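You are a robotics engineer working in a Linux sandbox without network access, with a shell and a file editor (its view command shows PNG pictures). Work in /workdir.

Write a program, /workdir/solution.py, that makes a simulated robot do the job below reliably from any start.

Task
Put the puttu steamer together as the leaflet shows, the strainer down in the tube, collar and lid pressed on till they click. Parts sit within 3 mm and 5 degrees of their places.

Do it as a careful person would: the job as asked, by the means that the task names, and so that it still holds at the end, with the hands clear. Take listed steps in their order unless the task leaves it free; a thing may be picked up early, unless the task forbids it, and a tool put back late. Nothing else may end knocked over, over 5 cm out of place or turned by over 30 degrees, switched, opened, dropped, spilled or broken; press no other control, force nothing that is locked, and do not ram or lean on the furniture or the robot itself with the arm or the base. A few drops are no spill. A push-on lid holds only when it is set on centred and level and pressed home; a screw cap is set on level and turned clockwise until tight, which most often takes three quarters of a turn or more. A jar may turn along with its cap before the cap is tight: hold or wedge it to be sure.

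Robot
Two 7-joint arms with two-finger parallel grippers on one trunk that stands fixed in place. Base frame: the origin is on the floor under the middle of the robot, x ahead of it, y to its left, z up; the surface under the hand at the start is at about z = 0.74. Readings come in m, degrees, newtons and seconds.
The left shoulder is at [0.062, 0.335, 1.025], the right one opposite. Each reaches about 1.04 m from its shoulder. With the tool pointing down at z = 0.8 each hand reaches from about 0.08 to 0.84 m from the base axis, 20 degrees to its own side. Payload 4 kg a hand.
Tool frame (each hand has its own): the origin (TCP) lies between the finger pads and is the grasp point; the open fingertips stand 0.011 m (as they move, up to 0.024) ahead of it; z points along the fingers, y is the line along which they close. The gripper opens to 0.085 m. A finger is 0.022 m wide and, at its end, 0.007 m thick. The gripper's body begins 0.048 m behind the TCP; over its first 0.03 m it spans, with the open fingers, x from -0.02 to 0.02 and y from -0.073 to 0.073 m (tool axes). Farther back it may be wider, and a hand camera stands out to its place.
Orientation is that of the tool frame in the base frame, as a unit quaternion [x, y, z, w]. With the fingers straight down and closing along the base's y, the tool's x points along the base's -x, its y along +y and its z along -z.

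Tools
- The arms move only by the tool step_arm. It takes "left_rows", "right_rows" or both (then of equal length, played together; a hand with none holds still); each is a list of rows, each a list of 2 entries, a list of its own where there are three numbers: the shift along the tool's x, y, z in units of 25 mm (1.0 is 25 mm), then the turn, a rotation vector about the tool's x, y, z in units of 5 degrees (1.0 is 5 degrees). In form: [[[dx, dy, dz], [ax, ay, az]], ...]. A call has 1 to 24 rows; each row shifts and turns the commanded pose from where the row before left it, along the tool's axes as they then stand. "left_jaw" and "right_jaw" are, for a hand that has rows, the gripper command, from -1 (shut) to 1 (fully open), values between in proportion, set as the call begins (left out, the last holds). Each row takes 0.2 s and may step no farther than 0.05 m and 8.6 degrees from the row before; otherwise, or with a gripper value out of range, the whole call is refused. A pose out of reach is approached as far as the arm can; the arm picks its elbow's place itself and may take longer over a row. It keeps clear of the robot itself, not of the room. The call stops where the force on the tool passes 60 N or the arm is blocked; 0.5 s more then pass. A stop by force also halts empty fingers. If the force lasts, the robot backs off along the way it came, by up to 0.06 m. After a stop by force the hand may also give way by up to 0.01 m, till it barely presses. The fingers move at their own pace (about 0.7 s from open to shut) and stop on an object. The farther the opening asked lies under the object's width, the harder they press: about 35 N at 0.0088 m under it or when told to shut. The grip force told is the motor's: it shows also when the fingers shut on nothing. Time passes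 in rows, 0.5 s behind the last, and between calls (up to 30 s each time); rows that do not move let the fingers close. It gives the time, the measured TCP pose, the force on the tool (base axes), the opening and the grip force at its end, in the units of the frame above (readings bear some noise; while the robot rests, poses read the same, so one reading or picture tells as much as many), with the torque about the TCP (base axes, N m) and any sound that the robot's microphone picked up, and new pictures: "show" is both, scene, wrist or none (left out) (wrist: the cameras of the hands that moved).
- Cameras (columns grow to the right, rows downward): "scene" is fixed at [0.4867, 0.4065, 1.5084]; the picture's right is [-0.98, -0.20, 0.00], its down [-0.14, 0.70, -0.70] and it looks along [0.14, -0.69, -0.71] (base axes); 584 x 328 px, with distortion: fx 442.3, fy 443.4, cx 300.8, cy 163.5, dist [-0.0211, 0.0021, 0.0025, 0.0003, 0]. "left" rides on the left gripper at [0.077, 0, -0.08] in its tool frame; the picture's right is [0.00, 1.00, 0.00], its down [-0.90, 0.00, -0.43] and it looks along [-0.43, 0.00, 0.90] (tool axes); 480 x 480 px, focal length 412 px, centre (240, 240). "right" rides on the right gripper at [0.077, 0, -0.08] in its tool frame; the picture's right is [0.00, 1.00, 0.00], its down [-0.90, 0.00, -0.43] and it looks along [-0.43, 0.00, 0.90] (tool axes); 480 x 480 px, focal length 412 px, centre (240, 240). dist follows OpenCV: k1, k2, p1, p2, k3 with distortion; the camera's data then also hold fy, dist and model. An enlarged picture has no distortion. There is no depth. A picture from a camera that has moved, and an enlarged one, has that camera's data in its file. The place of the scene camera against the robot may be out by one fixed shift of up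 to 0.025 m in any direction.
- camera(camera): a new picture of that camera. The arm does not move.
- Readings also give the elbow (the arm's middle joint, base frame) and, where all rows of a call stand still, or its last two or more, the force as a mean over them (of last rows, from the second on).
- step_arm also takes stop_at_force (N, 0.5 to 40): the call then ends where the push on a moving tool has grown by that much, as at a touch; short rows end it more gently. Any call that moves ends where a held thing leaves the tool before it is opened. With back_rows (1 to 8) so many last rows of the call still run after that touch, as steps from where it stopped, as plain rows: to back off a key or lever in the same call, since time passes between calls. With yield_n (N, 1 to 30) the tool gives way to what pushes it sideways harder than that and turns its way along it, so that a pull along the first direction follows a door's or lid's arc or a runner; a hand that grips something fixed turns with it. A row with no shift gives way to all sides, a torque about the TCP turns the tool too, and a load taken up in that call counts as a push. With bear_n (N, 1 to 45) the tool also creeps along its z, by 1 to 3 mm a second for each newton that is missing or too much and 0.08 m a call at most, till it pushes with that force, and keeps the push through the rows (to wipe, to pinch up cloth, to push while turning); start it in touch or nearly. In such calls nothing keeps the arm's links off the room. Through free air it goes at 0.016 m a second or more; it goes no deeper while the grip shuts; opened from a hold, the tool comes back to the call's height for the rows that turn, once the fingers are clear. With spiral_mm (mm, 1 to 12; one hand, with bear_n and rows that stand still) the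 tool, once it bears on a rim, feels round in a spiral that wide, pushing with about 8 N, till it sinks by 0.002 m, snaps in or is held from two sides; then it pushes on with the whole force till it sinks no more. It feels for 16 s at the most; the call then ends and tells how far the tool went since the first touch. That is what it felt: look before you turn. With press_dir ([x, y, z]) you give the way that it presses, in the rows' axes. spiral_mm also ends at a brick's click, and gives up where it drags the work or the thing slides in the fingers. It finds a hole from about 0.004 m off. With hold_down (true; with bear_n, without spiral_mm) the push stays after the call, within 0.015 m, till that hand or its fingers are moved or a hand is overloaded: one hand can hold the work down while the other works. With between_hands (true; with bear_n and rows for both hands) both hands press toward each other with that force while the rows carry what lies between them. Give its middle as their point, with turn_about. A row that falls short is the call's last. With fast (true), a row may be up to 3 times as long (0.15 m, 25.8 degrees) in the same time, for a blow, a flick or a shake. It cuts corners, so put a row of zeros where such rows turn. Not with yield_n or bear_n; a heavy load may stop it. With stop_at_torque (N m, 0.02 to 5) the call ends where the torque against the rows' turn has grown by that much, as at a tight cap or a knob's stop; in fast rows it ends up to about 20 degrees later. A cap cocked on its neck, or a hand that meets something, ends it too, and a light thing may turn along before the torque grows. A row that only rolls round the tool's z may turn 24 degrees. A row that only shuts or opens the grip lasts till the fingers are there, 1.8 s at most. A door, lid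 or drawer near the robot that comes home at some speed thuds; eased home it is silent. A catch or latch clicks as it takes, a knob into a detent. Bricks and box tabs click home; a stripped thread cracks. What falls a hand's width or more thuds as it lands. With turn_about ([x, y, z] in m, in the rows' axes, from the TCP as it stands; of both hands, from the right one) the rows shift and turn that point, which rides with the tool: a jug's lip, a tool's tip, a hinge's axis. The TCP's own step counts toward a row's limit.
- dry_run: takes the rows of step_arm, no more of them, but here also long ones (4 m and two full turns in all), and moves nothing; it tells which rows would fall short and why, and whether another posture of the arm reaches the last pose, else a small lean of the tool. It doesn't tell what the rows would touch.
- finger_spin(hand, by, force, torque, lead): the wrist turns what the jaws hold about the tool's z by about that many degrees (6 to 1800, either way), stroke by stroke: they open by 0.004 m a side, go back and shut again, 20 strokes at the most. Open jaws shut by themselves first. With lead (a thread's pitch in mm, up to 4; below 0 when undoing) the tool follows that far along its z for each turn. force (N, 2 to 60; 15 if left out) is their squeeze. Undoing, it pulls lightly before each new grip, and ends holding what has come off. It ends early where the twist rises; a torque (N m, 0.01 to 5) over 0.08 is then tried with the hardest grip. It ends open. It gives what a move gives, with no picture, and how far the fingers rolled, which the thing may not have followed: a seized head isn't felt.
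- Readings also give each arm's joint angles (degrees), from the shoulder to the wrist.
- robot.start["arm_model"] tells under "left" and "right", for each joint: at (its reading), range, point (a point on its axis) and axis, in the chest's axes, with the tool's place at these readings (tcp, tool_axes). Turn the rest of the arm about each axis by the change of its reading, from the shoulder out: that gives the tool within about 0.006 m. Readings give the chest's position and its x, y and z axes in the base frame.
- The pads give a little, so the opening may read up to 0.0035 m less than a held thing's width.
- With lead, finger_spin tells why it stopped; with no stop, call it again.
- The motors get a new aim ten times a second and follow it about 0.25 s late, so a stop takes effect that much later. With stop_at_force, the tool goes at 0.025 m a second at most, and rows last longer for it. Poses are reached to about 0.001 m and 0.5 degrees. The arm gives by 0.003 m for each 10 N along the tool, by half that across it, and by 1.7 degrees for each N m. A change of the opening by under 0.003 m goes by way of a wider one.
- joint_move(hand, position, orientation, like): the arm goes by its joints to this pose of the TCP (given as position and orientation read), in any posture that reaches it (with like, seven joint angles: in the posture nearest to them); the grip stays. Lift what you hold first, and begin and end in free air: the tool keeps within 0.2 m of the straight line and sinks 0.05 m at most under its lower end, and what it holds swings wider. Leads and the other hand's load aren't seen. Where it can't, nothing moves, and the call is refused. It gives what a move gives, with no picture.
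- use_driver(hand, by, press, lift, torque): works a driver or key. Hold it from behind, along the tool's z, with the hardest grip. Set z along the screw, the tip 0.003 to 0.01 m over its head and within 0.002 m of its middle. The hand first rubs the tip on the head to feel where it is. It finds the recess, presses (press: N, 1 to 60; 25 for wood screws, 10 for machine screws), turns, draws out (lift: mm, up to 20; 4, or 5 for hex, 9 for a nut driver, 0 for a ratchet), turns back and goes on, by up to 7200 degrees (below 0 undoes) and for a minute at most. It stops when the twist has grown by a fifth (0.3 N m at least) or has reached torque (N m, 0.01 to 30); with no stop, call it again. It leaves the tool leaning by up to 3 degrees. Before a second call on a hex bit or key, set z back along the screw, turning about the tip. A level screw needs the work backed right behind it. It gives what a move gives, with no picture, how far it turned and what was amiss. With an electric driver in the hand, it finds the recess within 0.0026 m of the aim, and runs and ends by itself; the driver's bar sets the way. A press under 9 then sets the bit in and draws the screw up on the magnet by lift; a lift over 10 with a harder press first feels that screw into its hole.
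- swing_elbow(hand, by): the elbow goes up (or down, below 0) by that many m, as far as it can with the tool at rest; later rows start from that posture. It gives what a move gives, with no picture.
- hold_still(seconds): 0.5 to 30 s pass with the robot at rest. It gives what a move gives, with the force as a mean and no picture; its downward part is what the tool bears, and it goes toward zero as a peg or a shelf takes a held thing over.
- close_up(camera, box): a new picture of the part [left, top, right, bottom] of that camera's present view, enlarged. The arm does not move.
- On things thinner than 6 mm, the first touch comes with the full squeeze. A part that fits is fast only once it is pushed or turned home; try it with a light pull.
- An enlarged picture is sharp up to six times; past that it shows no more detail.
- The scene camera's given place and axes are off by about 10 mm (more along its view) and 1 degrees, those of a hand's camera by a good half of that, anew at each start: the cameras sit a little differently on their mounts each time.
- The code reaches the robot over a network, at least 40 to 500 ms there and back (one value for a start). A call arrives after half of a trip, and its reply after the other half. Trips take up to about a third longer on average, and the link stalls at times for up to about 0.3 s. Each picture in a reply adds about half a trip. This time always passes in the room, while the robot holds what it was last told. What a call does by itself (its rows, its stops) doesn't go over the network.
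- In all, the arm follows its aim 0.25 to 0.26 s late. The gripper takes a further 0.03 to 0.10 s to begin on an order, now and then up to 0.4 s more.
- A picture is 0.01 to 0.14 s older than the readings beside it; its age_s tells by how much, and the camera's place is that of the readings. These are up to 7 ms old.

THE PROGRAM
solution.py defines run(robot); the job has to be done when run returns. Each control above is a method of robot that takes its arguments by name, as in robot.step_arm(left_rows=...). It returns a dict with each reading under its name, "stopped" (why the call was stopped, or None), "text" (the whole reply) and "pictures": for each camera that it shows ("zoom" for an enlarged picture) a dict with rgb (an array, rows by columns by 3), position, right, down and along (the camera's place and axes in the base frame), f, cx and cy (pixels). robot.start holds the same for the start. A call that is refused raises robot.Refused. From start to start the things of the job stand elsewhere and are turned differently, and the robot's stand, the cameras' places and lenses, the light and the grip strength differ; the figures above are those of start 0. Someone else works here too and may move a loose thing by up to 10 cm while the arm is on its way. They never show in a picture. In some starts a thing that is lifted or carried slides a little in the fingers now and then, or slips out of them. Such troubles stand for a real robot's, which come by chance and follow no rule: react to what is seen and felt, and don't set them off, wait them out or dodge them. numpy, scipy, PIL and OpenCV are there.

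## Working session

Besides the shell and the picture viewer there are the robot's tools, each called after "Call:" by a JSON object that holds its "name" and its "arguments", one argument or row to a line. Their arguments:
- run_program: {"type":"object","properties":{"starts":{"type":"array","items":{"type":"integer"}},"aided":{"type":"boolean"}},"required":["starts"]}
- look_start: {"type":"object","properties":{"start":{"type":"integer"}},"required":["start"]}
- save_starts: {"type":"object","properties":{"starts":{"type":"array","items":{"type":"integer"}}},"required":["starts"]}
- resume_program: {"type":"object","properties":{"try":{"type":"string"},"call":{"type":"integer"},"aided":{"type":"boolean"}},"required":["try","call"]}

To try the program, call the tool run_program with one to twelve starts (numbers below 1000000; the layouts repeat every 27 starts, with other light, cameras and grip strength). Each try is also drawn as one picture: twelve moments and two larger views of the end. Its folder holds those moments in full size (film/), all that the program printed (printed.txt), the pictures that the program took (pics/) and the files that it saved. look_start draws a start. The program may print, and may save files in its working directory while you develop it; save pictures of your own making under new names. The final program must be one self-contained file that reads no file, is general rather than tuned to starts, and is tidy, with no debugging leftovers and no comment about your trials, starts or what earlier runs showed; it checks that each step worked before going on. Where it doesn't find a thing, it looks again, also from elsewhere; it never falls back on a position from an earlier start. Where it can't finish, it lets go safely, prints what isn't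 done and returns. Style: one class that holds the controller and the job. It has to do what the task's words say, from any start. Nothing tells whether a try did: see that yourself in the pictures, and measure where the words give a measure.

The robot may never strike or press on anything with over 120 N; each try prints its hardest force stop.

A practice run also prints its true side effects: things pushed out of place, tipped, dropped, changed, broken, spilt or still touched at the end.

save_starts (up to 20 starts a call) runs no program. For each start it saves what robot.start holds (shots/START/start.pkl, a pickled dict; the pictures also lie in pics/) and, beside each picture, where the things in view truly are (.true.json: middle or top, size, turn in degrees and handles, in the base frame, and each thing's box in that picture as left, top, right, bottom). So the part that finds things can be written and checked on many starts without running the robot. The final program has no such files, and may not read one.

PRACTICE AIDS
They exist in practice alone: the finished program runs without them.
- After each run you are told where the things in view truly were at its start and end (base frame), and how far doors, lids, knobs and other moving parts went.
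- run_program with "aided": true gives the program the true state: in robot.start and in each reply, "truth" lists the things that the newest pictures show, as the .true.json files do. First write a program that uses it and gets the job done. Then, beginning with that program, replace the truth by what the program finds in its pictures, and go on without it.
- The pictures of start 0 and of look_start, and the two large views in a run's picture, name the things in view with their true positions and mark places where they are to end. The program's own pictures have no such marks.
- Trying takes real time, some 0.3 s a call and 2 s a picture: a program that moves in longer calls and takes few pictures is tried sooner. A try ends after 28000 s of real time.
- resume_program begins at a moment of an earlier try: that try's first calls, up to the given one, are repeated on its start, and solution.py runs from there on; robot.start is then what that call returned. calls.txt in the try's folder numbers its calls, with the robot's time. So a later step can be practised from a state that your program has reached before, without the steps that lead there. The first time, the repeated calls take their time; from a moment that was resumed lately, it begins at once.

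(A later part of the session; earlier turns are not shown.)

Call:
{"name": "run_program", "arguments": {
  "starts": [0,2,4,5,6,7,9,10],
  "aided": true
}}

```text
start 0: the program ran to its end; ended at 391 s after 133 calls; force stops 0; side effects: none; picture: runs/014_start0/film.png
truly, at the start (base frame, m): round-bellied steamer pot middle [0.662, -0.197, 0.795], turned -96.0 degrees; steamer tube middle [0.701, -0.034, 0.817], turned 52.0 degrees; long-stemmed strainer middle [0.553, -0.022, 0.801], turned 170.0 degrees; red rubber collar middle [0.609, -0.411, 0.752], turned 132.0 degrees; black-knobbed steamer lid middle [0.777, -0.36, 0.759], turned 12.0 degrees; brass ball stem middle [0.624, 0.068, 0.779], turned 90.0 degrees; flat brass ring middle [0.604, 0.158, 0.747], turned -90.0 degrees; tall vase stem middle [0.644, 0.248, 0.785], turned 90.0 degrees; pointed brass finial middle [0.579, 0.343, 0.772], turned 90.0 degrees
truly, at the end (base frame, m): round-bellied steamer pot middle [0.662, -0.196, 0.795], turned -97.0 degrees; steamer tube middle [0.625, -0.172, 0.922], turned 69.0 degrees; long-stemmed strainer middle [0.624, -0.172, 0.927], turned -174.0 degrees; red rubber collar middle [0.625, -0.173, 0.85], turned -127.0 degrees; black-knobbed steamer lid middle [0.779, -0.359, 0.759], turned 13.0 degrees; pointed brass finial middle [0.579, 0.343, 0.772], turned 90.0 degrees; tall vase stem middle [0.644, 0.248, 0.785], turned 90.0 degrees; brass lamp foot middle [0.704, 0.373, 0.778], turned 90.0 degrees; flat brass ring middle [0.604, 0.158, 0.747], turned -90.0 degrees; cotton wick middle [0.749, 0.22, 0.761], turned 90.0 degrees
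the arm has no free way
the arm has no free way
the arm has no free way
the arm has no free way
the arm has no free way
not done: ['lid']

start 2: the program ran to its end; ended at 164 s after 64 calls; force stops 0; side effects: none; picture: runs/014_start2/film.png
truly, at the start (base frame, m): round-bellied steamer pot middle [0.635, -0.259, 0.795], turned -89.0 degrees; steamer tube middle [0.623, -0.058, 0.817], turned 82.0 degrees; long-stemmed strainer middle [0.528, -0.081, 0.801], turned 125.0 degrees; red rubber collar middle [0.484, -0.434, 0.752], turned -57.0 degrees; black-knobbed steamer lid middle [0.704, -0.414, 0.759], turned 37.0 degrees; brass ball stem middle [0.624, 0.018, 0.779], turned 90.0 degrees; flat brass ring middle [0.604, 0.108, 0.747], turned -90.0 degrees; tall vase stem middle [0.644, 0.198, 0.785], turned 90.0 degrees; cotton wick middle [0.749, 0.074, 0.761], turned -176.0 degrees; cotton wick middle [0.749, 0.026, 0.761], turned -129.0 degrees; cotton wick middle [0.749, 0.122, 0.761], turned 137.0 degrees; pointed brass finial middle [0.579, 0.293, 0.772], turned 90.0 degrees; cotton wick middle [0.749, 0.17, 0.761], turned 90.0 degrees; steel wick tray middle [0.774, 0.098, 0.744], turned -90.0 degrees; cotton wick middle [0.799, 0.074, 0.761], turned 12.0 degrees; cotton wick middle [0.799, 0.026, 0.761], turned 59.0 degrees
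truly, at the end (base frame, m): round-bellied steamer pot middle [0.634, -0.259, 0.795], turned -88.0 degrees; steamer tube middle [0.594, -0.242, 0.922], turned 91.0 degrees; long-stemmed strainer middle [0.595, -0.242, 0.927], turned 134.0 degrees; red rubber collar middle [0.594, -0.241, 0.85], turned -63.0 degrees; black-knobbed steamer lid middle [0.594, -0.242, 1.005], turned 32.0 degrees; pointed brass finial middle [0.579, 0.293, 0.772], turned 90.0 degrees; tall vase stem middle [0.644, 0.198, 0.785], turned 90.0 degrees; brass lamp foot middle [0.704, 0.323, 0.778], turned 90.0 degrees; flat brass ring middle [0.604, 0.108, 0.747], turned -90.0 degrees

start 4: the program ran to its end; ended at 420 s after 150 calls; force stops 0; side effects: none; picture: runs/014_start4/film.png
truly, at the start (base frame, m): round-bellied steamer pot middle [0.681, -0.191, 0.795], turned -94.0 degrees; steamer tube middle [0.758, -0.038, 0.817], turned -3.0 degrees; long-stemmed strainer middle [0.671, -0.02, 0.801], turned -148.0 degrees; red rubber collar middle [0.477, -0.289, 0.752], turned 53.0 degrees; black-knobbed steamer lid middle [0.723, -0.37, 0.759], turned -15.0 degrees; brass ball stem middle [0.674, 0.068, 0.779], turned 90.0 degrees; flat brass ring middle [0.654, 0.158, 0.747], turned -90.0 degrees; tall vase stem middle [0.694, 0.248, 0.785], turned 90.0 degrees
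truly, at the end (base frame, m): round-bellied steamer pot middle [0.681, -0.191, 0.795], turned -94.0 degrees; steamer tube middle [0.642, -0.169, 0.922], turned 13.0 degrees; long-stemmed strainer middle [0.671, -0.02, 0.801], turned -148.0 degrees; red rubber collar middle [0.643, -0.169, 0.85], turned 71.0 degrees; black-knobbed steamer lid middle [0.723, -0.37, 0.759], turned -15.0 degrees; pointed brass finial middle [0.629, 0.343, 0.772], turned 90.0 degrees; tall vase stem middle [0.694, 0.248, 0.785], turned 90.0 degrees; brass bell collar middle [0.644, 0.503, 0.75], turned -90.0 degrees; brass lamp foot middle [0.754, 0.373, 0.778], turned 90.0 degrees; flat brass ring middle [0.654, 0.158, 0.747], turned -90.0 degrees
the arm has no free way
the arm has no free way
the arm has no free way
the arm has no free way
the arm has no free way
the arm has no free way
not done: ['strainer', 'lid']

start 5: the program ran to its end; ended at 189 s after 72 calls; force stops 0; side effects: none; picture: runs/014_start5/film.png
truly, at the start (base frame, m): round-bellied steamer pot middle [0.639, -0.168, 0.795], turned -92.0 degrees; steamer tube middle [0.748, -0.022, 0.817], turned 179.0 degrees; long-stemmed strainer middle [0.421, -0.067, 0.801], turned 99.0 degrees; red rubber collar middle [0.395, -0.331, 0.752], turned 29.0 degrees; black-knobbed steamer lid middle [0.661, -0.373, 0.759], turned 160.0 degrees; brass ball stem middle [0.574, 0.068, 0.779], turned 90.0 degrees; flat brass ring middle [0.554, 0.158, 0.747], turned -90.0 degrees; tall vase stem middle [0.594, 0.248, 0.785], turned 90.0 degrees; cotton wick middle [0.699, 0.076, 0.761], turned -129.0 degrees; cotton wick middle [0.699, 0.124, 0.761], turned -176.0 degrees
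truly, at the end (base frame, m): round-bellied steamer pot middle [0.639, -0.168, 0.795], turned -92.0 degrees; steamer tube middle [0.6, -0.148, 0.922], turned -176.0 degrees; long-stemmed strainer middle [0.6, -0.147, 0.927], turned 117.0 degrees; red rubber collar middle [0.6, -0.147, 0.85], turned -41.0 degrees; black-knobbed steamer lid middle [0.6, -0.148, 1.005], turned 179.0 degrees; tall vase stem middle [0.594, 0.248, 0.785], turned 90.0 degrees; flat brass ring middle [0.554, 0.158, 0.747], turned -90.0 degrees; cotton wick middle [0.699, 0.172, 0.761], turned 137.0 degrees; brass ball stem middle [0.574, 0.068, 0.779], turned 90.0 degrees

start 6: the program ran to its end; ended at 567 s after 224 calls; force stops 0; side effects: none; picture: runs/014_start6/film.png
truly, at the start (base frame, m): round-bellied steamer pot middle [0.635, -0.254, 0.795], turned -90.0 degrees; steamer tube middle [0.407, -0.35, 0.817], turned -149.0 degrees; long-stemmed strainer middle [0.711, -0.115, 0.801], turned -164.0 degrees; red rubber collar middle [0.533, -0.443, 0.752], turned 135.0 degrees; black-knobbed steamer lid middle [0.688, -0.44, 0.759], turned 132.0 degrees; brass ball stem middle [0.574, 0.018, 0.779], turned 90.0 degrees; flat brass ring middle [0.554, 0.108, 0.747], turned -90.0 degrees; tall vase stem middle [0.594, 0.198, 0.785], turned 90.0 degrees; cotton wick middle [0.699, 0.026, 0.761], turned -129.0 degrees
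truly, at the end (base frame, m): round-bellied steamer pot middle [0.634, -0.253, 0.795], turned -90.0 degrees; steamer tube middle [0.594, -0.234, 0.922], turned -139.0 degrees; long-stemmed strainer middle [0.594, -0.233, 0.927], turned -154.0 degrees; red rubber collar middle [0.595, -0.234, 0.85], turned 164.0 degrees; black-knobbed steamer lid middle [0.594, -0.234, 1.005], turned 142.0 degrees; tall vase stem middle [0.594, 0.198, 0.785], turned 90.0 degrees; flat brass ring middle [0.554, 0.108, 0.747], turned -90.0 degrees
the collar does not go in
the collar does not go in
the lid is not home
the lid was not found
the lid was not found
not done: ['lid']

start 7: the program ran to its end; ended at 358 s after 111 calls; force stops 0; side effects: none; picture: runs/014_start7/film.png
truly, at the start (base frame, m): round-bellied steamer pot middle [0.68, -0.244, 0.795], turned -100.0 degrees; steamer tube middle [0.717, -0.072, 0.817], turned 164.0 degrees; long-stemmed strainer middle [0.474, -0.123, 0.801], turned -18.0 degrees; red rubber collar middle [0.444, -0.319, 0.752], turned -170.0 degrees; black-knobbed steamer lid middle [0.663, -0.461, 0.759], turned 18.0 degrees; brass ball stem middle [0.624, 0.018, 0.779], turned 90.0 degrees
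truly, at the end (base frame, m): round-bellied steamer pot middle [0.68, -0.244, 0.795], turned -101.0 degrees; steamer tube middle [0.645, -0.218, 0.922], turned 176.0 degrees; long-stemmed strainer middle [0.645, -0.219, 0.927], turned -7.0 degrees; red rubber collar middle [0.645, -0.218, 0.85], turned -83.0 degrees; black-knobbed steamer lid middle [0.645, -0.218, 1.005], turned 59.0 degrees; pointed brass finial middle [0.579, 0.293, 0.772], turned 90.0 degrees; tall vase stem middle [0.644, 0.198, 0.785], turned 90.0 degrees; brass lamp foot middle [0.704, 0.323, 0.778], turned 90.0 degrees; flat brass ring middle [0.604, 0.108, 0.747], turned -90.0 degrees
the lid is not home
the lid was not found
the lid was not found
the lid was not found
the lid was not found
not done: ['lid']

start 9: the program ran to its end; ended at 160 s after 57 calls; force stops 0; side effects: none; picture: runs/014_start9/film.png
truly, at the start (base frame, m): round-bellied steamer pot middle [0.639, -0.202, 0.795], turned -89.0 degrees; steamer tube middle [0.611, -0.043, 0.817], turned -154.0 degrees; long-stemmed strainer middle [0.466, -0.096, 0.801], turned 38.0 degrees; red rubber collar middle [0.343, -0.263, 0.752], turned 78.0 degrees; black-knobbed steamer lid middle [0.573, -0.375, 0.759], turned -152.0 degrees; brass ball stem middle [0.574, 0.068, 0.779], turned 90.0 degrees; flat brass ring middle [0.554, 0.158, 0.747], turned -90.0 degrees; cotton wick middle [0.699, 0.076, 0.761], turned -129.0 degrees; cotton wick middle [0.699, 0.124, 0.761], turned -176.0 degrees; tall vase stem middle [0.594, 0.248, 0.785], turned 90.0 degrees; cotton wick middle [0.699, 0.172, 0.761], turned 137.0 degrees; cotton wick middle [0.749, 0.076, 0.761], turned 59.0 degrees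; cotton wick middle [0.749, 0.124, 0.761], turned 12.0 degrees; steel wick tray middle [0.724, 0.148, 0.744], turned -90.0 degrees; cotton wick middle [0.699, 0.22, 0.761], turned 90.0 degrees; cotton wick middle [0.749, 0.172, 0.761], turned -35.0 degrees
truly, at the end (base frame, m): round-bellied steamer pot middle [0.639, -0.202, 0.795], turned -89.0 degrees; steamer tube middle [0.6, -0.184, 0.922], turned -138.0 degrees; long-stemmed strainer middle [0.599, -0.184, 0.927], turned 57.0 degrees; red rubber collar middle [0.599, -0.183, 0.85], turned -152.0 degrees; black-knobbed steamer lid middle [0.573, -0.375, 0.759], turned -152.0 degrees; pointed brass finial middle [0.529, 0.343, 0.772], turned 90.0 degrees; tall vase stem middle [0.594, 0.248, 0.785], turned 90.0 degrees; leaflet middle [0.912, -0.229, 0.873], turned -93.0 degrees; brass bell collar middle [0.544, 0.503, 0.75], turned -90.0 degrees; brass lamp foot middle [0.654, 0.373, 0.778], turned 90.0 degrees; flat brass ring middle [0.554, 0.158, 0.747], turned -90.0 degrees; cotton wick middle [0.699, 0.22, 0.761], turned 90.0 degrees; cotton wick middle [0.699, 0.172, 0.761], turned 137.0 degrees; brass ball stem middle [0.574, 0.068, 0.779], turned 90.0 degrees; cotton wick middle [0.749, 0.22, 0.761], turned -82.0 degrees
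the lid slipped out of the fingers
, line 335, in move
    raise Setback(f"the arm was {stopped}")
<run_path>.Setback: the arm was stopped in row 1 (right hand): the held thing left the tool; the commanded pose is now the measured one

start 10: the program ran to its end; ended at 245 s after 81 calls; force stops 0; side effects: none; picture: runs/014_start10/film.png
truly, at the start (base frame, m): round-bellied steamer pot middle [0.625, -0.197, 0.795], turned -92.0 degrees; steamer tube middle [0.66, -0.037, 0.817], turned 129.0 degrees; long-stemmed strainer middle [0.335, -0.125, 0.801], turned -20.0 degrees; red rubber collar middle [0.516, -0.393, 0.752], turned 132.0 degrees; black-knobbed steamer lid middle [0.432, -0.259, 0.759], turned 20.0 degrees; brass ball stem middle [0.574, 0.068, 0.779], turned 90.0 degrees; flat brass ring middle [0.554, 0.158, 0.747], turned -90.0 degrees; cotton wick middle [0.699, 0.076, 0.761], turned -129.0 degrees; cotton wick middle [0.699, 0.124, 0.761], turned -176.0 degrees; tall vase stem middle [0.594, 0.248, 0.785], turned 90.0 degrees; cotton wick middle [0.749, 0.076, 0.761], turned 59.0 degrees; cotton wick middle [0.699, 0.172, 0.761], turned 137.0 degrees; cotton wick middle [0.749, 0.124, 0.761], turned 12.0 degrees; steel wick tray middle [0.724, 0.148, 0.744], turned -90.0 degrees; cotton wick middle [0.699, 0.22, 0.761], turned 90.0 degrees; cotton wick middle [0.749, 0.172, 0.761], turned -35.0 degrees
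truly, at the end (base frame, m): round-bellied steamer pot middle [0.624, -0.197, 0.795], turned -92.0 degrees; steamer tube middle [0.586, -0.176, 0.922], turned 145.0 degrees; red rubber collar middle [0.586, -0.176, 0.85], turned -171.0 degrees; black-knobbed steamer lid middle [0.586, -0.176, 1.005], turned 166.0 degrees; pointed brass finial middle [0.529, 0.343, 0.772], turned 90.0 degrees; tall vase stem middle [0.594, 0.248, 0.785], turned 90.0 degrees; brass lamp foot middle [0.654, 0.373, 0.778], turned 90.0 degrees; flat brass ring middle [0.554, 0.158, 0.747], turned -90.0 degrees; cotton wick middle [0.699, 0.22, 0.761], turned 90.0 degrees; cotton wick middle [0.699, 0.172, 0.761], turned 137.0 degrees; brass ball stem middle [0.574, 0.068, 0.779], turned 90.0 degrees; cotton wick middle [0.749, 0.22, 0.761], turned -82.0 degrees
the lid does not go in
```

```bash
cd /workdir; python3 dev/sum.py 014
```

```text
0 BAD |COL-60/25 v in2.3 18:snap |TUB0/10 v in-0.2 |STR0/10 in1.0 |LID60/10 53:!the arm has no free way v 65:search |LID60/10 72:!the arm has no free way v 84:search |LID60/10 90:!the arm has no free way v 102:search |LID60/10 109:!the arm has no free way v 121:search |LID60/10 127:!the arm has no free way v 133:!not done: ['lid']
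2 OK  |COL15/10 v in8.0 19:snap |TUB0/10 v in0.5 |STR0/10 in-1.5 |LID15/10 60:pop v in-0.3 61:snap, snap
4 BAD |COL0/5 18:snap v in1.1 |TUB0/15 v v v v in0.4 |STR0/10 51:!the arm has no free way v 63:search |STR0/10 70:!the arm has no free way v 82:search |STR0/10 89:!the arm has no free way v 101:search |STR0/10 108:!the arm has no free way v 120:search |STR0/10 126:!the arm has no free way v 138:search |STR0/10 144:!the arm has no free way v 150:!not done: ['strainer', 'lid']
5 OK  |COL90/10 v in6.8 24:snap |TUB15/15 v v in0.4 |STR0/10 in-0.2 |LID0/10 68:pop v in0.5 69:snap, snap
6 OK  |COL0/10 v v v v v v v v 52:!the collar does not go in v 60:search |COL0/10 v v v v v v v v 105:!the collar does not go in v 113:search |COL0/10 v v v 136:snap v in3.0 |TUB0/10 v in2.0 |STR0/10 153:loc-str-None 160:search |STR0/10 161:loc-str-None 168:search |STR0/10 171:loc-str-None in-0.7 |LID0/10 192:pop v in0.9 193:snap 195:nothome(c1) v press-6.8 198:nothome(c1) v press-6.5 201:nothome(c1) v press-6.9 204:nothome(c1) 204:!the lid is not home 213:!the lid was not found 222:!the lid was not found 224:!not done: ['lid']
7 OK  |COL-75/10 v in6.8 19:snap |TUB0/10 v in1.3 |STR0/10 46:pop in-0.9 |LID-30/15 58:pop v in-0.9 59:snap 60:snap 61:nothome(c1) 63:pop v 64:snap press-1.2 65:nothome(c1) 67:pop v 68:snap press-1.0 69:nothome(c1) 71:pop v 73:snap press-1.2 73:nothome(c1) 73:!the lid is not home 82:!the lid was not found 91:!the lid was not found 100:!the lid was not found 109:!the lid was not found 111:!not done: ['lid']
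9 BAD |COL-120/10 17:snap v in-0.2 |TUB0/10 v v v in1.3 |STR0/10 v in-0.8 |LID0/10 56:!the lid slipped out of the fingers 57:!, line 335, in move
10 OK  |COL-45/10 17:snap v in-0.2 |TUB0/10 v in1.6 |STR0/10 in-1.2 |LID-60/10 v 56:!the lid does not go in v 64:search |LID-60/10 66:loc-lid-69.2 |LID-60/10 67:loc-lid-23.2 |LID-45/10 77:pop v in0.5 78:snap, snap
```

```bash
cd /workdir; cat > dev/seg.sh <<'EOF'
#!/bin/bash
# seg.sh run from to : log lines of calls from..to
awk -v a=$2 -v b=$3 '/^\[/{n=substr($1,2)+0} n>=a&&n<=b' /workdir/runs/$1/dev.txt | sed 's/check_hold/hold/; s/  */ /g; s/\[ /[/g; s/ \]/]/g; s/rows=/r/' | cut -c1-${4:-150}
EOF
chmod +x dev/seg.sh; dev/seg.sh 014_start6 13 26; echo; dev/seg.sh 014_start6 130 137; echo;  dev/seg.sh 014_start6 189 198
```

```text
[13] t=52.9 r3 jaw=-1.0 p=[531.2 -444.6 773.2] F=[-0.4 0.1 2.4] w=78.1 
 hold [-4. 1.6 27.5] foot [532.3 -446.4 744.2] tilt 1.3 | err [-0.4 -2.3 4.2] tt 0 m [95 78] sh [58 100] 
[14] t=55.0 r6 p=[532.8 -444.1 822.5] F=[-0.1 -0.5 -0.4] w=78.1 
 hold [-4. 1.7 27.5] foot [534.2 -445.9 793.5] tilt 1.8 | err [-0.4 -1.9 4.5] tt 0 m [97 91] sh [58 100] 
[15] t=58.1 r11 p=[527.9 -247.8 939.9] F=[-0.2 -0.1 -1.] w=78.1 
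 travel q=[26. 22. 22. 103. -12. 45. 11.] elbow y -0.2654 
 hold [-3.6 1.5 26.8] foot [530.3 -249.2 912.] tilt 0.8 | err [0.1 -2.2 5.] tt 2 m [97 91] sh [56 100] 
 locate pot off 0.4 foot [597.3 -235.6 741.7] tilt 0.0 | err [0.8 0.4 1.7] tt 0 
[16] t=60.7 r7 p=[593.8 -232.1 894.3] F=[-0.6 -1.1 -0.2] w=78.1 
 hold [-4.2 1.5 27.8] foot [595.6 -233.4 865.2] tilt 0.8 | err [-0.2 -1.4 4.2] tt 1 m [98 90] sh [58 100] 
[17] t=62.2 r3 p=[594.5 -233.5 884.6] F=[-0.4 0.1 -0.5] w=78.1 
 hold [-4.2 1.6 27.8] foot [596.9 -235.1 855.7] tilt 0.2 | err [-0.1 -2.1 3.7] tt 2 m [98 90] sh [59 100] 
[18] t=63.7 r10 saf=3 p=[594.5 -233.8 880.7] F=[0.2 -0.8 0.] w=78.1 STOP touch 3 
 hold [-4.3 1.6 27.8] foot [596.6 -235.2 851.8] tilt 0.5 | err [-0.3 -2.2 3.8] tt 2 m [98 90] sh [59 100] 
[19] t=65.2 r3 p=[596.5 -233.4 891.5] F=[0.2 0.7 -0.1] w=78.1 
[20] t=66.7 r3 p=[595.5 -234.5 895.7] F=[0.3 0.4 -0.6] w=78.1 
 hold [-4.2 1.6 27.8] foot [598.1 -236.1 866.7] tilt 0.3 | err [0.1 -2.1 3.7] tt 2 m [98 91] sh [59 100] 
[21] t=68.4 r4 p=[593.5 -234.5 883.8] F=[-0.2 0.5 -0.5] w=78.1 
 hold [-4.2 1.6 27.7] foot [595.8 -236.6 854.9] tilt 0.6 | err [-0.3 -1.5 3.9] tt 2 m [98 91] sh [59 100] 
[22] t=69.9 r3 p=[594.4 -235.3 884.7] F=[-0.1 0.3 -0.4] w=78.1 
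 hold [-4.2 1.6 27.8] foot [596.3 -236.8 855.6] tilt 0.6 | err [-0.5 -1.8 3.6] tt 2 m [98 90] sh [58 100] 
[23] t=71.4 r3 p=[594.9 -233.3 885.2] F=[-0.6 0.2 -0.9] w=78.1 
 hold [-4.2 1.6 27.8] foot [597.2 -235. 856.2] tilt 0.1 | err [0.2 -2. 4.2] tt 2 m [98 90] sh [58 100] 
[24] t=72.9 r11 saf=3 p=[594.9 -233.3 881.1] F=[-1.1 -0.2 0.3] w=78.1 STOP touch 3 
 hold [-4.2 1.6 27.8] foot [597.1 -234.7 852.] tilt 0.2 | err [0.1 -1.7 4.] tt 2 m [98 90] sh [58 100] 
[25] t=74.4 r3 p=[594.9 -232.2 890.6] F=[-0.7 -0.4 -0.2] w=78.1 
[26] t=75.9 r3 p=[596.8 -234.1 896.6] F=[0. 0.4 -0.8] w=78.1 
 hold [-4.1 1.5 27.8] foot [599.1 -235.5 867.2] tilt 0.3 | err [0. -1.5 4.2] tt 2 m [98 90] sh [58 100] 

[130] t=283.1 r4 p=[597.3 -233.2 884.4] F=[0. 1.6 0.] w=77.7 
 hold [-3.6 1.8 27.5] foot [599.6 -234.7 855.6] tilt 0.8 | err [0.4 -1.7 4.6] tt 2 m [98 89] sh [57 100] 
[131] t=284.6 r11 saf=3 p=[597. -233.8 882.1] F=[-0.4 0.3 0.2] w=77.7 STOP touch 3 
 hold [-3.1 1.9 27.6] foot [599.8 -235.1 853.4] tilt 2.0 | err [0.4 -2.1 4.4] tt 3 m [98 87] sh [58 100] 
[132] t=286.1 r3 p=[597.7 -233.5 890.6] F=[-0.8 0.3 -0.7] w=77.7 
[133] t=287.6 r3 p=[592.2 -233.1 895.5] F=[-0.3 1. 0.1] w=77.7 
 hold [-3. 1.8 27.5] foot [594. -234.3 866.6] tilt 0.2 | err [0. -1.4 4.6] tt 1 m [97 87] sh [58 100] 
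[134] t=289.3 r4 p=[591.2 -233.6 883.2] F=[0. -0.2 -0.8] w=77.7 
 hold [-3. 1.9 27.5] foot [593.5 -235.1 854.4] tilt 0.3 | err [0.5 -2. 4.4] tt 1 m [98 87] sh [58 100] 
[135] t=290.8 r3 p=[592.3 -233.5 884.1] F=[0. -0.4 0.3] w=77.7 
 hold [-3.1 1.9 27.6] foot [594.3 -235. 855.3] tilt 0.2 | err [0.3 -2. 4.3] tt 1 m [98 87] sh [58 100] 
[136] t=293.0 r10 saf=3 p=[593.3 -234.6 871.4] F=[2.1 0.5 0.2] w=77.7 STOP touch 6 heard: snap
 hold [-3.5 1.9 27.5] foot [594.7 -236.2 842.4] tilt 1.3 | err [0. -2.1 4.4] tt 0 m [98 89] sh [57 100] 
 lower_in collar short 3.0 (1.5s)
[137] t=294.7 r3 jaw=1.0 p=[593.1 -234.4 871.6] F=[0.5 0.2 -0.2] w=85.2 

[189] t=457.1 r17 p=[533.1 -244.3 1114.9] F=[0. 0.4 0.3] w=22.3 
 travel q=[8. 17. -3. 74. 1. 81. -1.] elbow y -0.3174 
 hold [-3.6 1.6 47.6] foot [537.1 -245.7 1066.2] tilt 0.2 | err [0.1 -1.8 4.7] tt 2 m [91 56] sh [57 57] 
 locate tube off 0.4 foot [595.1 -234.7 849.8] tilt 0.0 | err [0.1 -0.7 5.3] tt 0 
[190] t=459.5 r6 p=[591.7 -234.2 1067.3] F=[1. 1.1 -0.4] w=22.3 
 hold [-3.7 1.5 47.8] foot [595.4 -235.4 1018.3] tilt 0.2 | err [0.4 -1.5 4.8] tt 2 m [91 53] sh [57 57] 
[191] t=461.0 r3 p=[591. -233. 1057.6] F=[1.5 0.9 -0.2] w=22.3 
 hold [-3.8 1.5 47.9] foot [594.4 -234.8 1008.5] tilt 0.3 | err [-0.6 -1.7 5.] tt 2 m [89 52] sh [57 57] 
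[192] t=463.6 r11 saf=3 p=[591.3 -233.6 1040.7] F=[-0.7 -0.8 1.8] w=22.3 STOP touch 8 heard: pop
 hold [-3.8 1.6 47.9] foot [595.5 -235.4 991.6] tilt 0.3 | err [0.4 -1.3 5.1] tt 2 m [91 52] sh [57 57] 
 lower_in lid short 0.9 
[193] t=466.8 r24 saf=14 p=[590.5 -233.9 1038.9] F=[-1. -0.7 -0.4] w=22.3 STOP touch 11 heard: snap
[194] t=468.5 r3 jaw=-0.28 p=[591.6 -234.5 1039.] F=[-0.4 0.6 -0.1] w=30.8 
[195] t=470.2 r5 p=[591.9 -231.9 1084.3] F=[0.3 0.4 0.7] w=30.8 
 is_home lid False clicks 1 short 0.9 d=[0.4 -0.7 0.9] foot [595.5 -235.4 991.6] tilt 0.3 | err [1.4 -1.3 6.1] tt 0 m [91 52] sh [57 57] 
[196] t=472.1 r5 jaw=-1.0 p=[592.7 -234.1 1085.2] F=[1. -0.3 0.] w=0.4 
 travel q=[9. 28. -2. 62. 1. 84. -1.] elbow y -0.3028 
[197] t=475.8 r14 saf=3 p=[591.9 -238.1 1048.9] F=[1.1 -0.2 0.] w=0.4 
[198] t=477.7 r5 p=[591.9 -238.6 1093.5] F=[0.6 0. 0.4] w=0.4 
 press_on lid short -6.8 
 is_home lid False clicks 1 short -6.8 d=[0.4 -0.7 0.9] foot [595.5 -235.4 991.6] tilt 0.3 | err [1.4 -1.3 6.1] tt 0 m [91 52] sh [57 57] 
```

```bash
cd /workdir; dev/seg.sh 014_start9 50 57; echo; dev/seg.sh 014_start10 49 56; echo; dev/seg.sh 014_start7 57 65
```

```text
[50] t=140.3 r3 jaw=-0.54 p=[595.2 -184.9 999.2] F=[0.3 -0.1 -0.5] w=19.5 
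[51] t=142.4 r6 p=[594.8 -183.7 1044.2] F=[0. -0.7 0.2] w=19.5 
 is_home strainer True clicks 1 short -0.8 d=[1.1 0.2 4.6] foot [600.2 -182.6 870.4] tilt 0.4 | err [0.8 1.3 4.4] tt 0 m [16 87] sh [100 100] 
 plan lid heading 0 lean 10 slant 0 set 16 (1.7s)
[52] t=148.1 r13 jaw=0.18 p=[571.2 -375.6 873.4] F=[0.5 -0.3 0.7] w=50.5 
 travel q=[15. 34. 32. 100. -28. 44. 30.] elbow y -0.2721 
 locate lid off 0.3 foot [572.3 -374.6 739.6] tilt 0.0 | err [-0.7 0.4 0.1] tt 0 
[53] t=150.4 r4 p=[569.2 -374.4 816.3] F=[0.4 -0.2 -0.8] w=50.5 
 locate lid off 0.2 foot [572.4 -374.5 739.3] tilt 0.0 | err [-0.6 0.5 -0.2] tt 0 
[54] t=153.7 r9 saf=4 p=[569.1 -375.6 790.8] F=[1.3 0.1 0.5] w=50.5 
 locate lid off 0.2 foot [572.2 -374.4 738.8] tilt 0.0 | err [-0.8 0.6 -0.7] tt 0 
[55] t=156.2 r3 jaw=-1.0 p=[569.2 -375.6 791.] F=[-0.5 -0.4 -0.2] w=22.5 
 hold [-5.5 -0.1 50.6] foot [572.2 -374.9 739.1] tilt 1.5 | err [-1.1 0.7 -1.4] tt 0 m [95 77] sh [56 57] 
[56] t=158.4 r6 p=[569.2 -375.5 839.8] F=[-0.5 -0.5 -0.1] w=0.0 
PRINT the lid slipped out of the fingers
[57] t=159.6 r4 p=[569.7 -375.6 840.7] F=[-0.8 -0.1 1.9] w=0.0 STOP stopped in row 1 (right hand): the held thing left the tool; the commanded pose is
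Traceback (most recent call last):
 File "solution.py", line 813, in assemble
 self.set_in(name, self.take(name))
 ~~~~~~~~~^^^^^^
 File "solution.py", line 709, in take
 self.shift(0.05 * back, step=0.015)
 ~~~~~~~~~~^^^^^^^^^^^^^^^^^^^^^^^^^
 File "solution.py", line 342, in shift
 return self.move((position + by, axes), **options)
 ~~~~~~~~~^^^^^^^^^^^^^^^^^^^^^^^^^^^^^^^^^^
 File "solution.py", line 333, in move
 stopped = self.call("step_arm", right_rrows[first:first + 24], show=show, **options)
 File "solution.py", line 319, in call
 raise Setback(f"the {lost} slipped out of the fingers")
<run_path>.Setback: the lid slipped out of the fingers

During handling of the above exception, another exception occurred:

Traceback (most recent call last):
 File "solution.py", line 894, in run
 _run0(_Spy(robot))
 ~~~~~^^^^^^^^^^^^^
 File "solution.py", line 827, in run
 SteamerAssembler(robot).assemble()
 ~~~~~~~~~~~~~~~~~~~~~~~~~~~~~~~~^^
 File "solution.py", line 820, in assemble
 self.shift(0.05 * UP)
 ~~~~~~~~~~^^^^^^^^^^^
 File "solution.py", line 342, in shift
 return self.move((position + by, axes), **options)
 ~~~~~~~~~^^^^^^^^^^^^^^^^^^^^^^^^^^^^^^^^^^
 File "solution.py", line 335, in move
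 raise Setback(f"the arm was {stopped}")
<run_path>.Setback: the arm was stopped in row 1 (right hand): the held thing left the tool; the commanded pose is now the measured one

PRINT , line 335, in move
 raise Setback(f"the arm was {stopped}")
<run_path>.Setback: the arm was stopped in row 1 (right hand): the held thing left the tool; the commanded pose is now the measured one

END {'pot': ([0.639, -0.202, 0.795], 0), 'tube': ([0.6, -0.184, 0.922], 0), 'strainer': ([0.599, -0.184, 0.927], 0), 'collar': ([0.599, -0.183, 0.85],

[49] t=146.6 r6 p=[430.4 -257.2 838.2] F=[-0.5 -1.3 0.] w=22.6 
 hold [-12.3 2. 62.4] foot [428.2 -257.7 773.3] tilt 7.7 | err [-1.7 -0.2 -16.4] tt 0 m [59 0] sh [60 78] 
[50] t=152.1 r21 p=[509.8 -206.5 1124.4] F=[0.3 0.4 0.9] w=22.6 
 travel q=[59. 12. 59. 87. -18. 72. 17.] elbow y -0.2586 
 hold [-10.8 1.4 59.3] foot [516.8 -203.1 1063.5] tilt 2.1 | err [1.3 -0.6 -13.1] tt 8 m [7 -12] sh [61 84] 
 locate tube off 0.1 foot [585.9 -176.7 843.8] tilt 0.0 | err [0.9 -0.7 -0.7] tt 0 
[51] t=155.1 r7 p=[579. -179.1 1076.8] F=[0.9 -0.4 -1.6] w=22.6 
 hold [-9.4 -0.2 57.8] foot [585. -175. 1017.4] tilt 3.6 | err [0.1 0.2 -11.1] tt 6 m [39 -4] sh [62 81] 
[52] t=157.1 r4 p=[583.1 -178.6 1061.7] F=[-1. 0. -0.3] w=22.6 
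 hold [-10.3 0.7 58.3] foot [585.9 -178.3 1001.3] tilt 2.5 | err [-1. -1.4 -12.2] tt 2 m [43 -22] sh [60 75] 
[53] t=158.9 r3 p=[585.7 -176.8 1063.] F=[-0.4 0. -0.6] w=22.6 
 hold [-14.5 0.3 57.2] foot [581.2 -177.7 1003.1] tilt 5.1 | err [-5.1 -1.3 -11.4] tt 2 m [40 -36] sh [60 78] 
[54] t=160.8 r3 p=[582.2 -177.5 1063.] F=[0.8 -0.5 0.2] w=22.6 
 hold [-14.8 0.2 57.5] foot [582.8 -177. 1002.1] tilt 1.7 | err [-3.7 -1.3 -12.4] tt 5 m [69 10] sh [56 66] 
[55] t=164.1 r11 saf=3 p=[583.3 -177. 1037.4] F=[-0.7 -0.7 -1.3] w=22.6 
 hold [-12.7 1.4 52.3] foot [584.7 -177.7 982.5] tilt 3.9 | err [-1.1 -3.3 -6.1] tt 1 m [59 12] sh [55 69] 
[56] t=166.3 r5 p=[583.1 -177.4 1063.8] F=[-0.9 0.2 -0.6] w=22.6 
PRINT the lid does not go in

[57] t=161.8 r4 p=[638.3 -217.4 1054.6] F=[0.2 -0.5 -1.2] w=22.7 
 hold [-7.5 -1. 49.2] foot [644.5 -216. 1003.8] tilt 0.4 | err [-0.6 1.1 -1.7] tt 2 m [75 52] sh [55 57] 
[58] t=164.5 r11 saf=3 p=[638.2 -217.4 1035.9] F=[0.8 -0.5 1.5] w=22.7 STOP touch 9 heard: pop
 hold [-8.7 -0.6 50.3] foot [643.4 -216.8 984.] tilt 1.0 | err [-0.4 0.4 -3.5] tt 2 m [75 50] sh [56 57] 
 lower_in lid short -0.9 
[59] t=168.1 r24 saf=14 p=[640.2 -217.9 1033.9] F=[-0.5 0.2 1.2] w=22.7 STOP touch 13 heard: snap
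[60] t=169.8 r3 jaw=-0.28 p=[640.2 -217.9 1034.] F=[0.6 1. 0.5] w=30.5 heard: snap
[61] t=171.5 r5 p=[639.3 -218.3 1078.9] F=[0.1 0.5 0.7] w=30.5 
 is_home lid False clicks 1 short -0.9 d=[-1. -0.3 -0.9] foot [643.4 -216.8 984.] tilt 1.0 | err [-1.4 1.4 -1.5] tt 0 m [75 50] sh [56 57] 
[62] t=173.6 r6 jaw=-1.0 p=[641.9 -217.3 1080.5] F=[1.2 -0.5 0.5] w=0.0 
 travel q=[23. 38. 30. 48. -19. 92. 10.] elbow y -0.2339 
[63] t=177.3 r15 saf=3 p=[643. -217.1 1048.8] F=[0.2 -0.2 0.2] w=0.0 STOP touch 14 heard: pop
[64] t=180.1 r24 saf=14 p=[643. -217.1 1049.] F=[-1. -0.1 1.] w=0.0 STOP touch 10 heard: snap
[65] t=182.0 r5 p=[642.9 -217.1 1092.4] F=[0. 0.2 0.] w=0.0 
 press_on lid short -1.2 
 is_home lid False clicks 1 short -1.2 d=[-1. -0.3 -0.9] foot [643.4 -216.8 984.] tilt 1.0 | err [-1.4 1.4 -1.5] tt 0 m [75 50] sh [56 57] 
```

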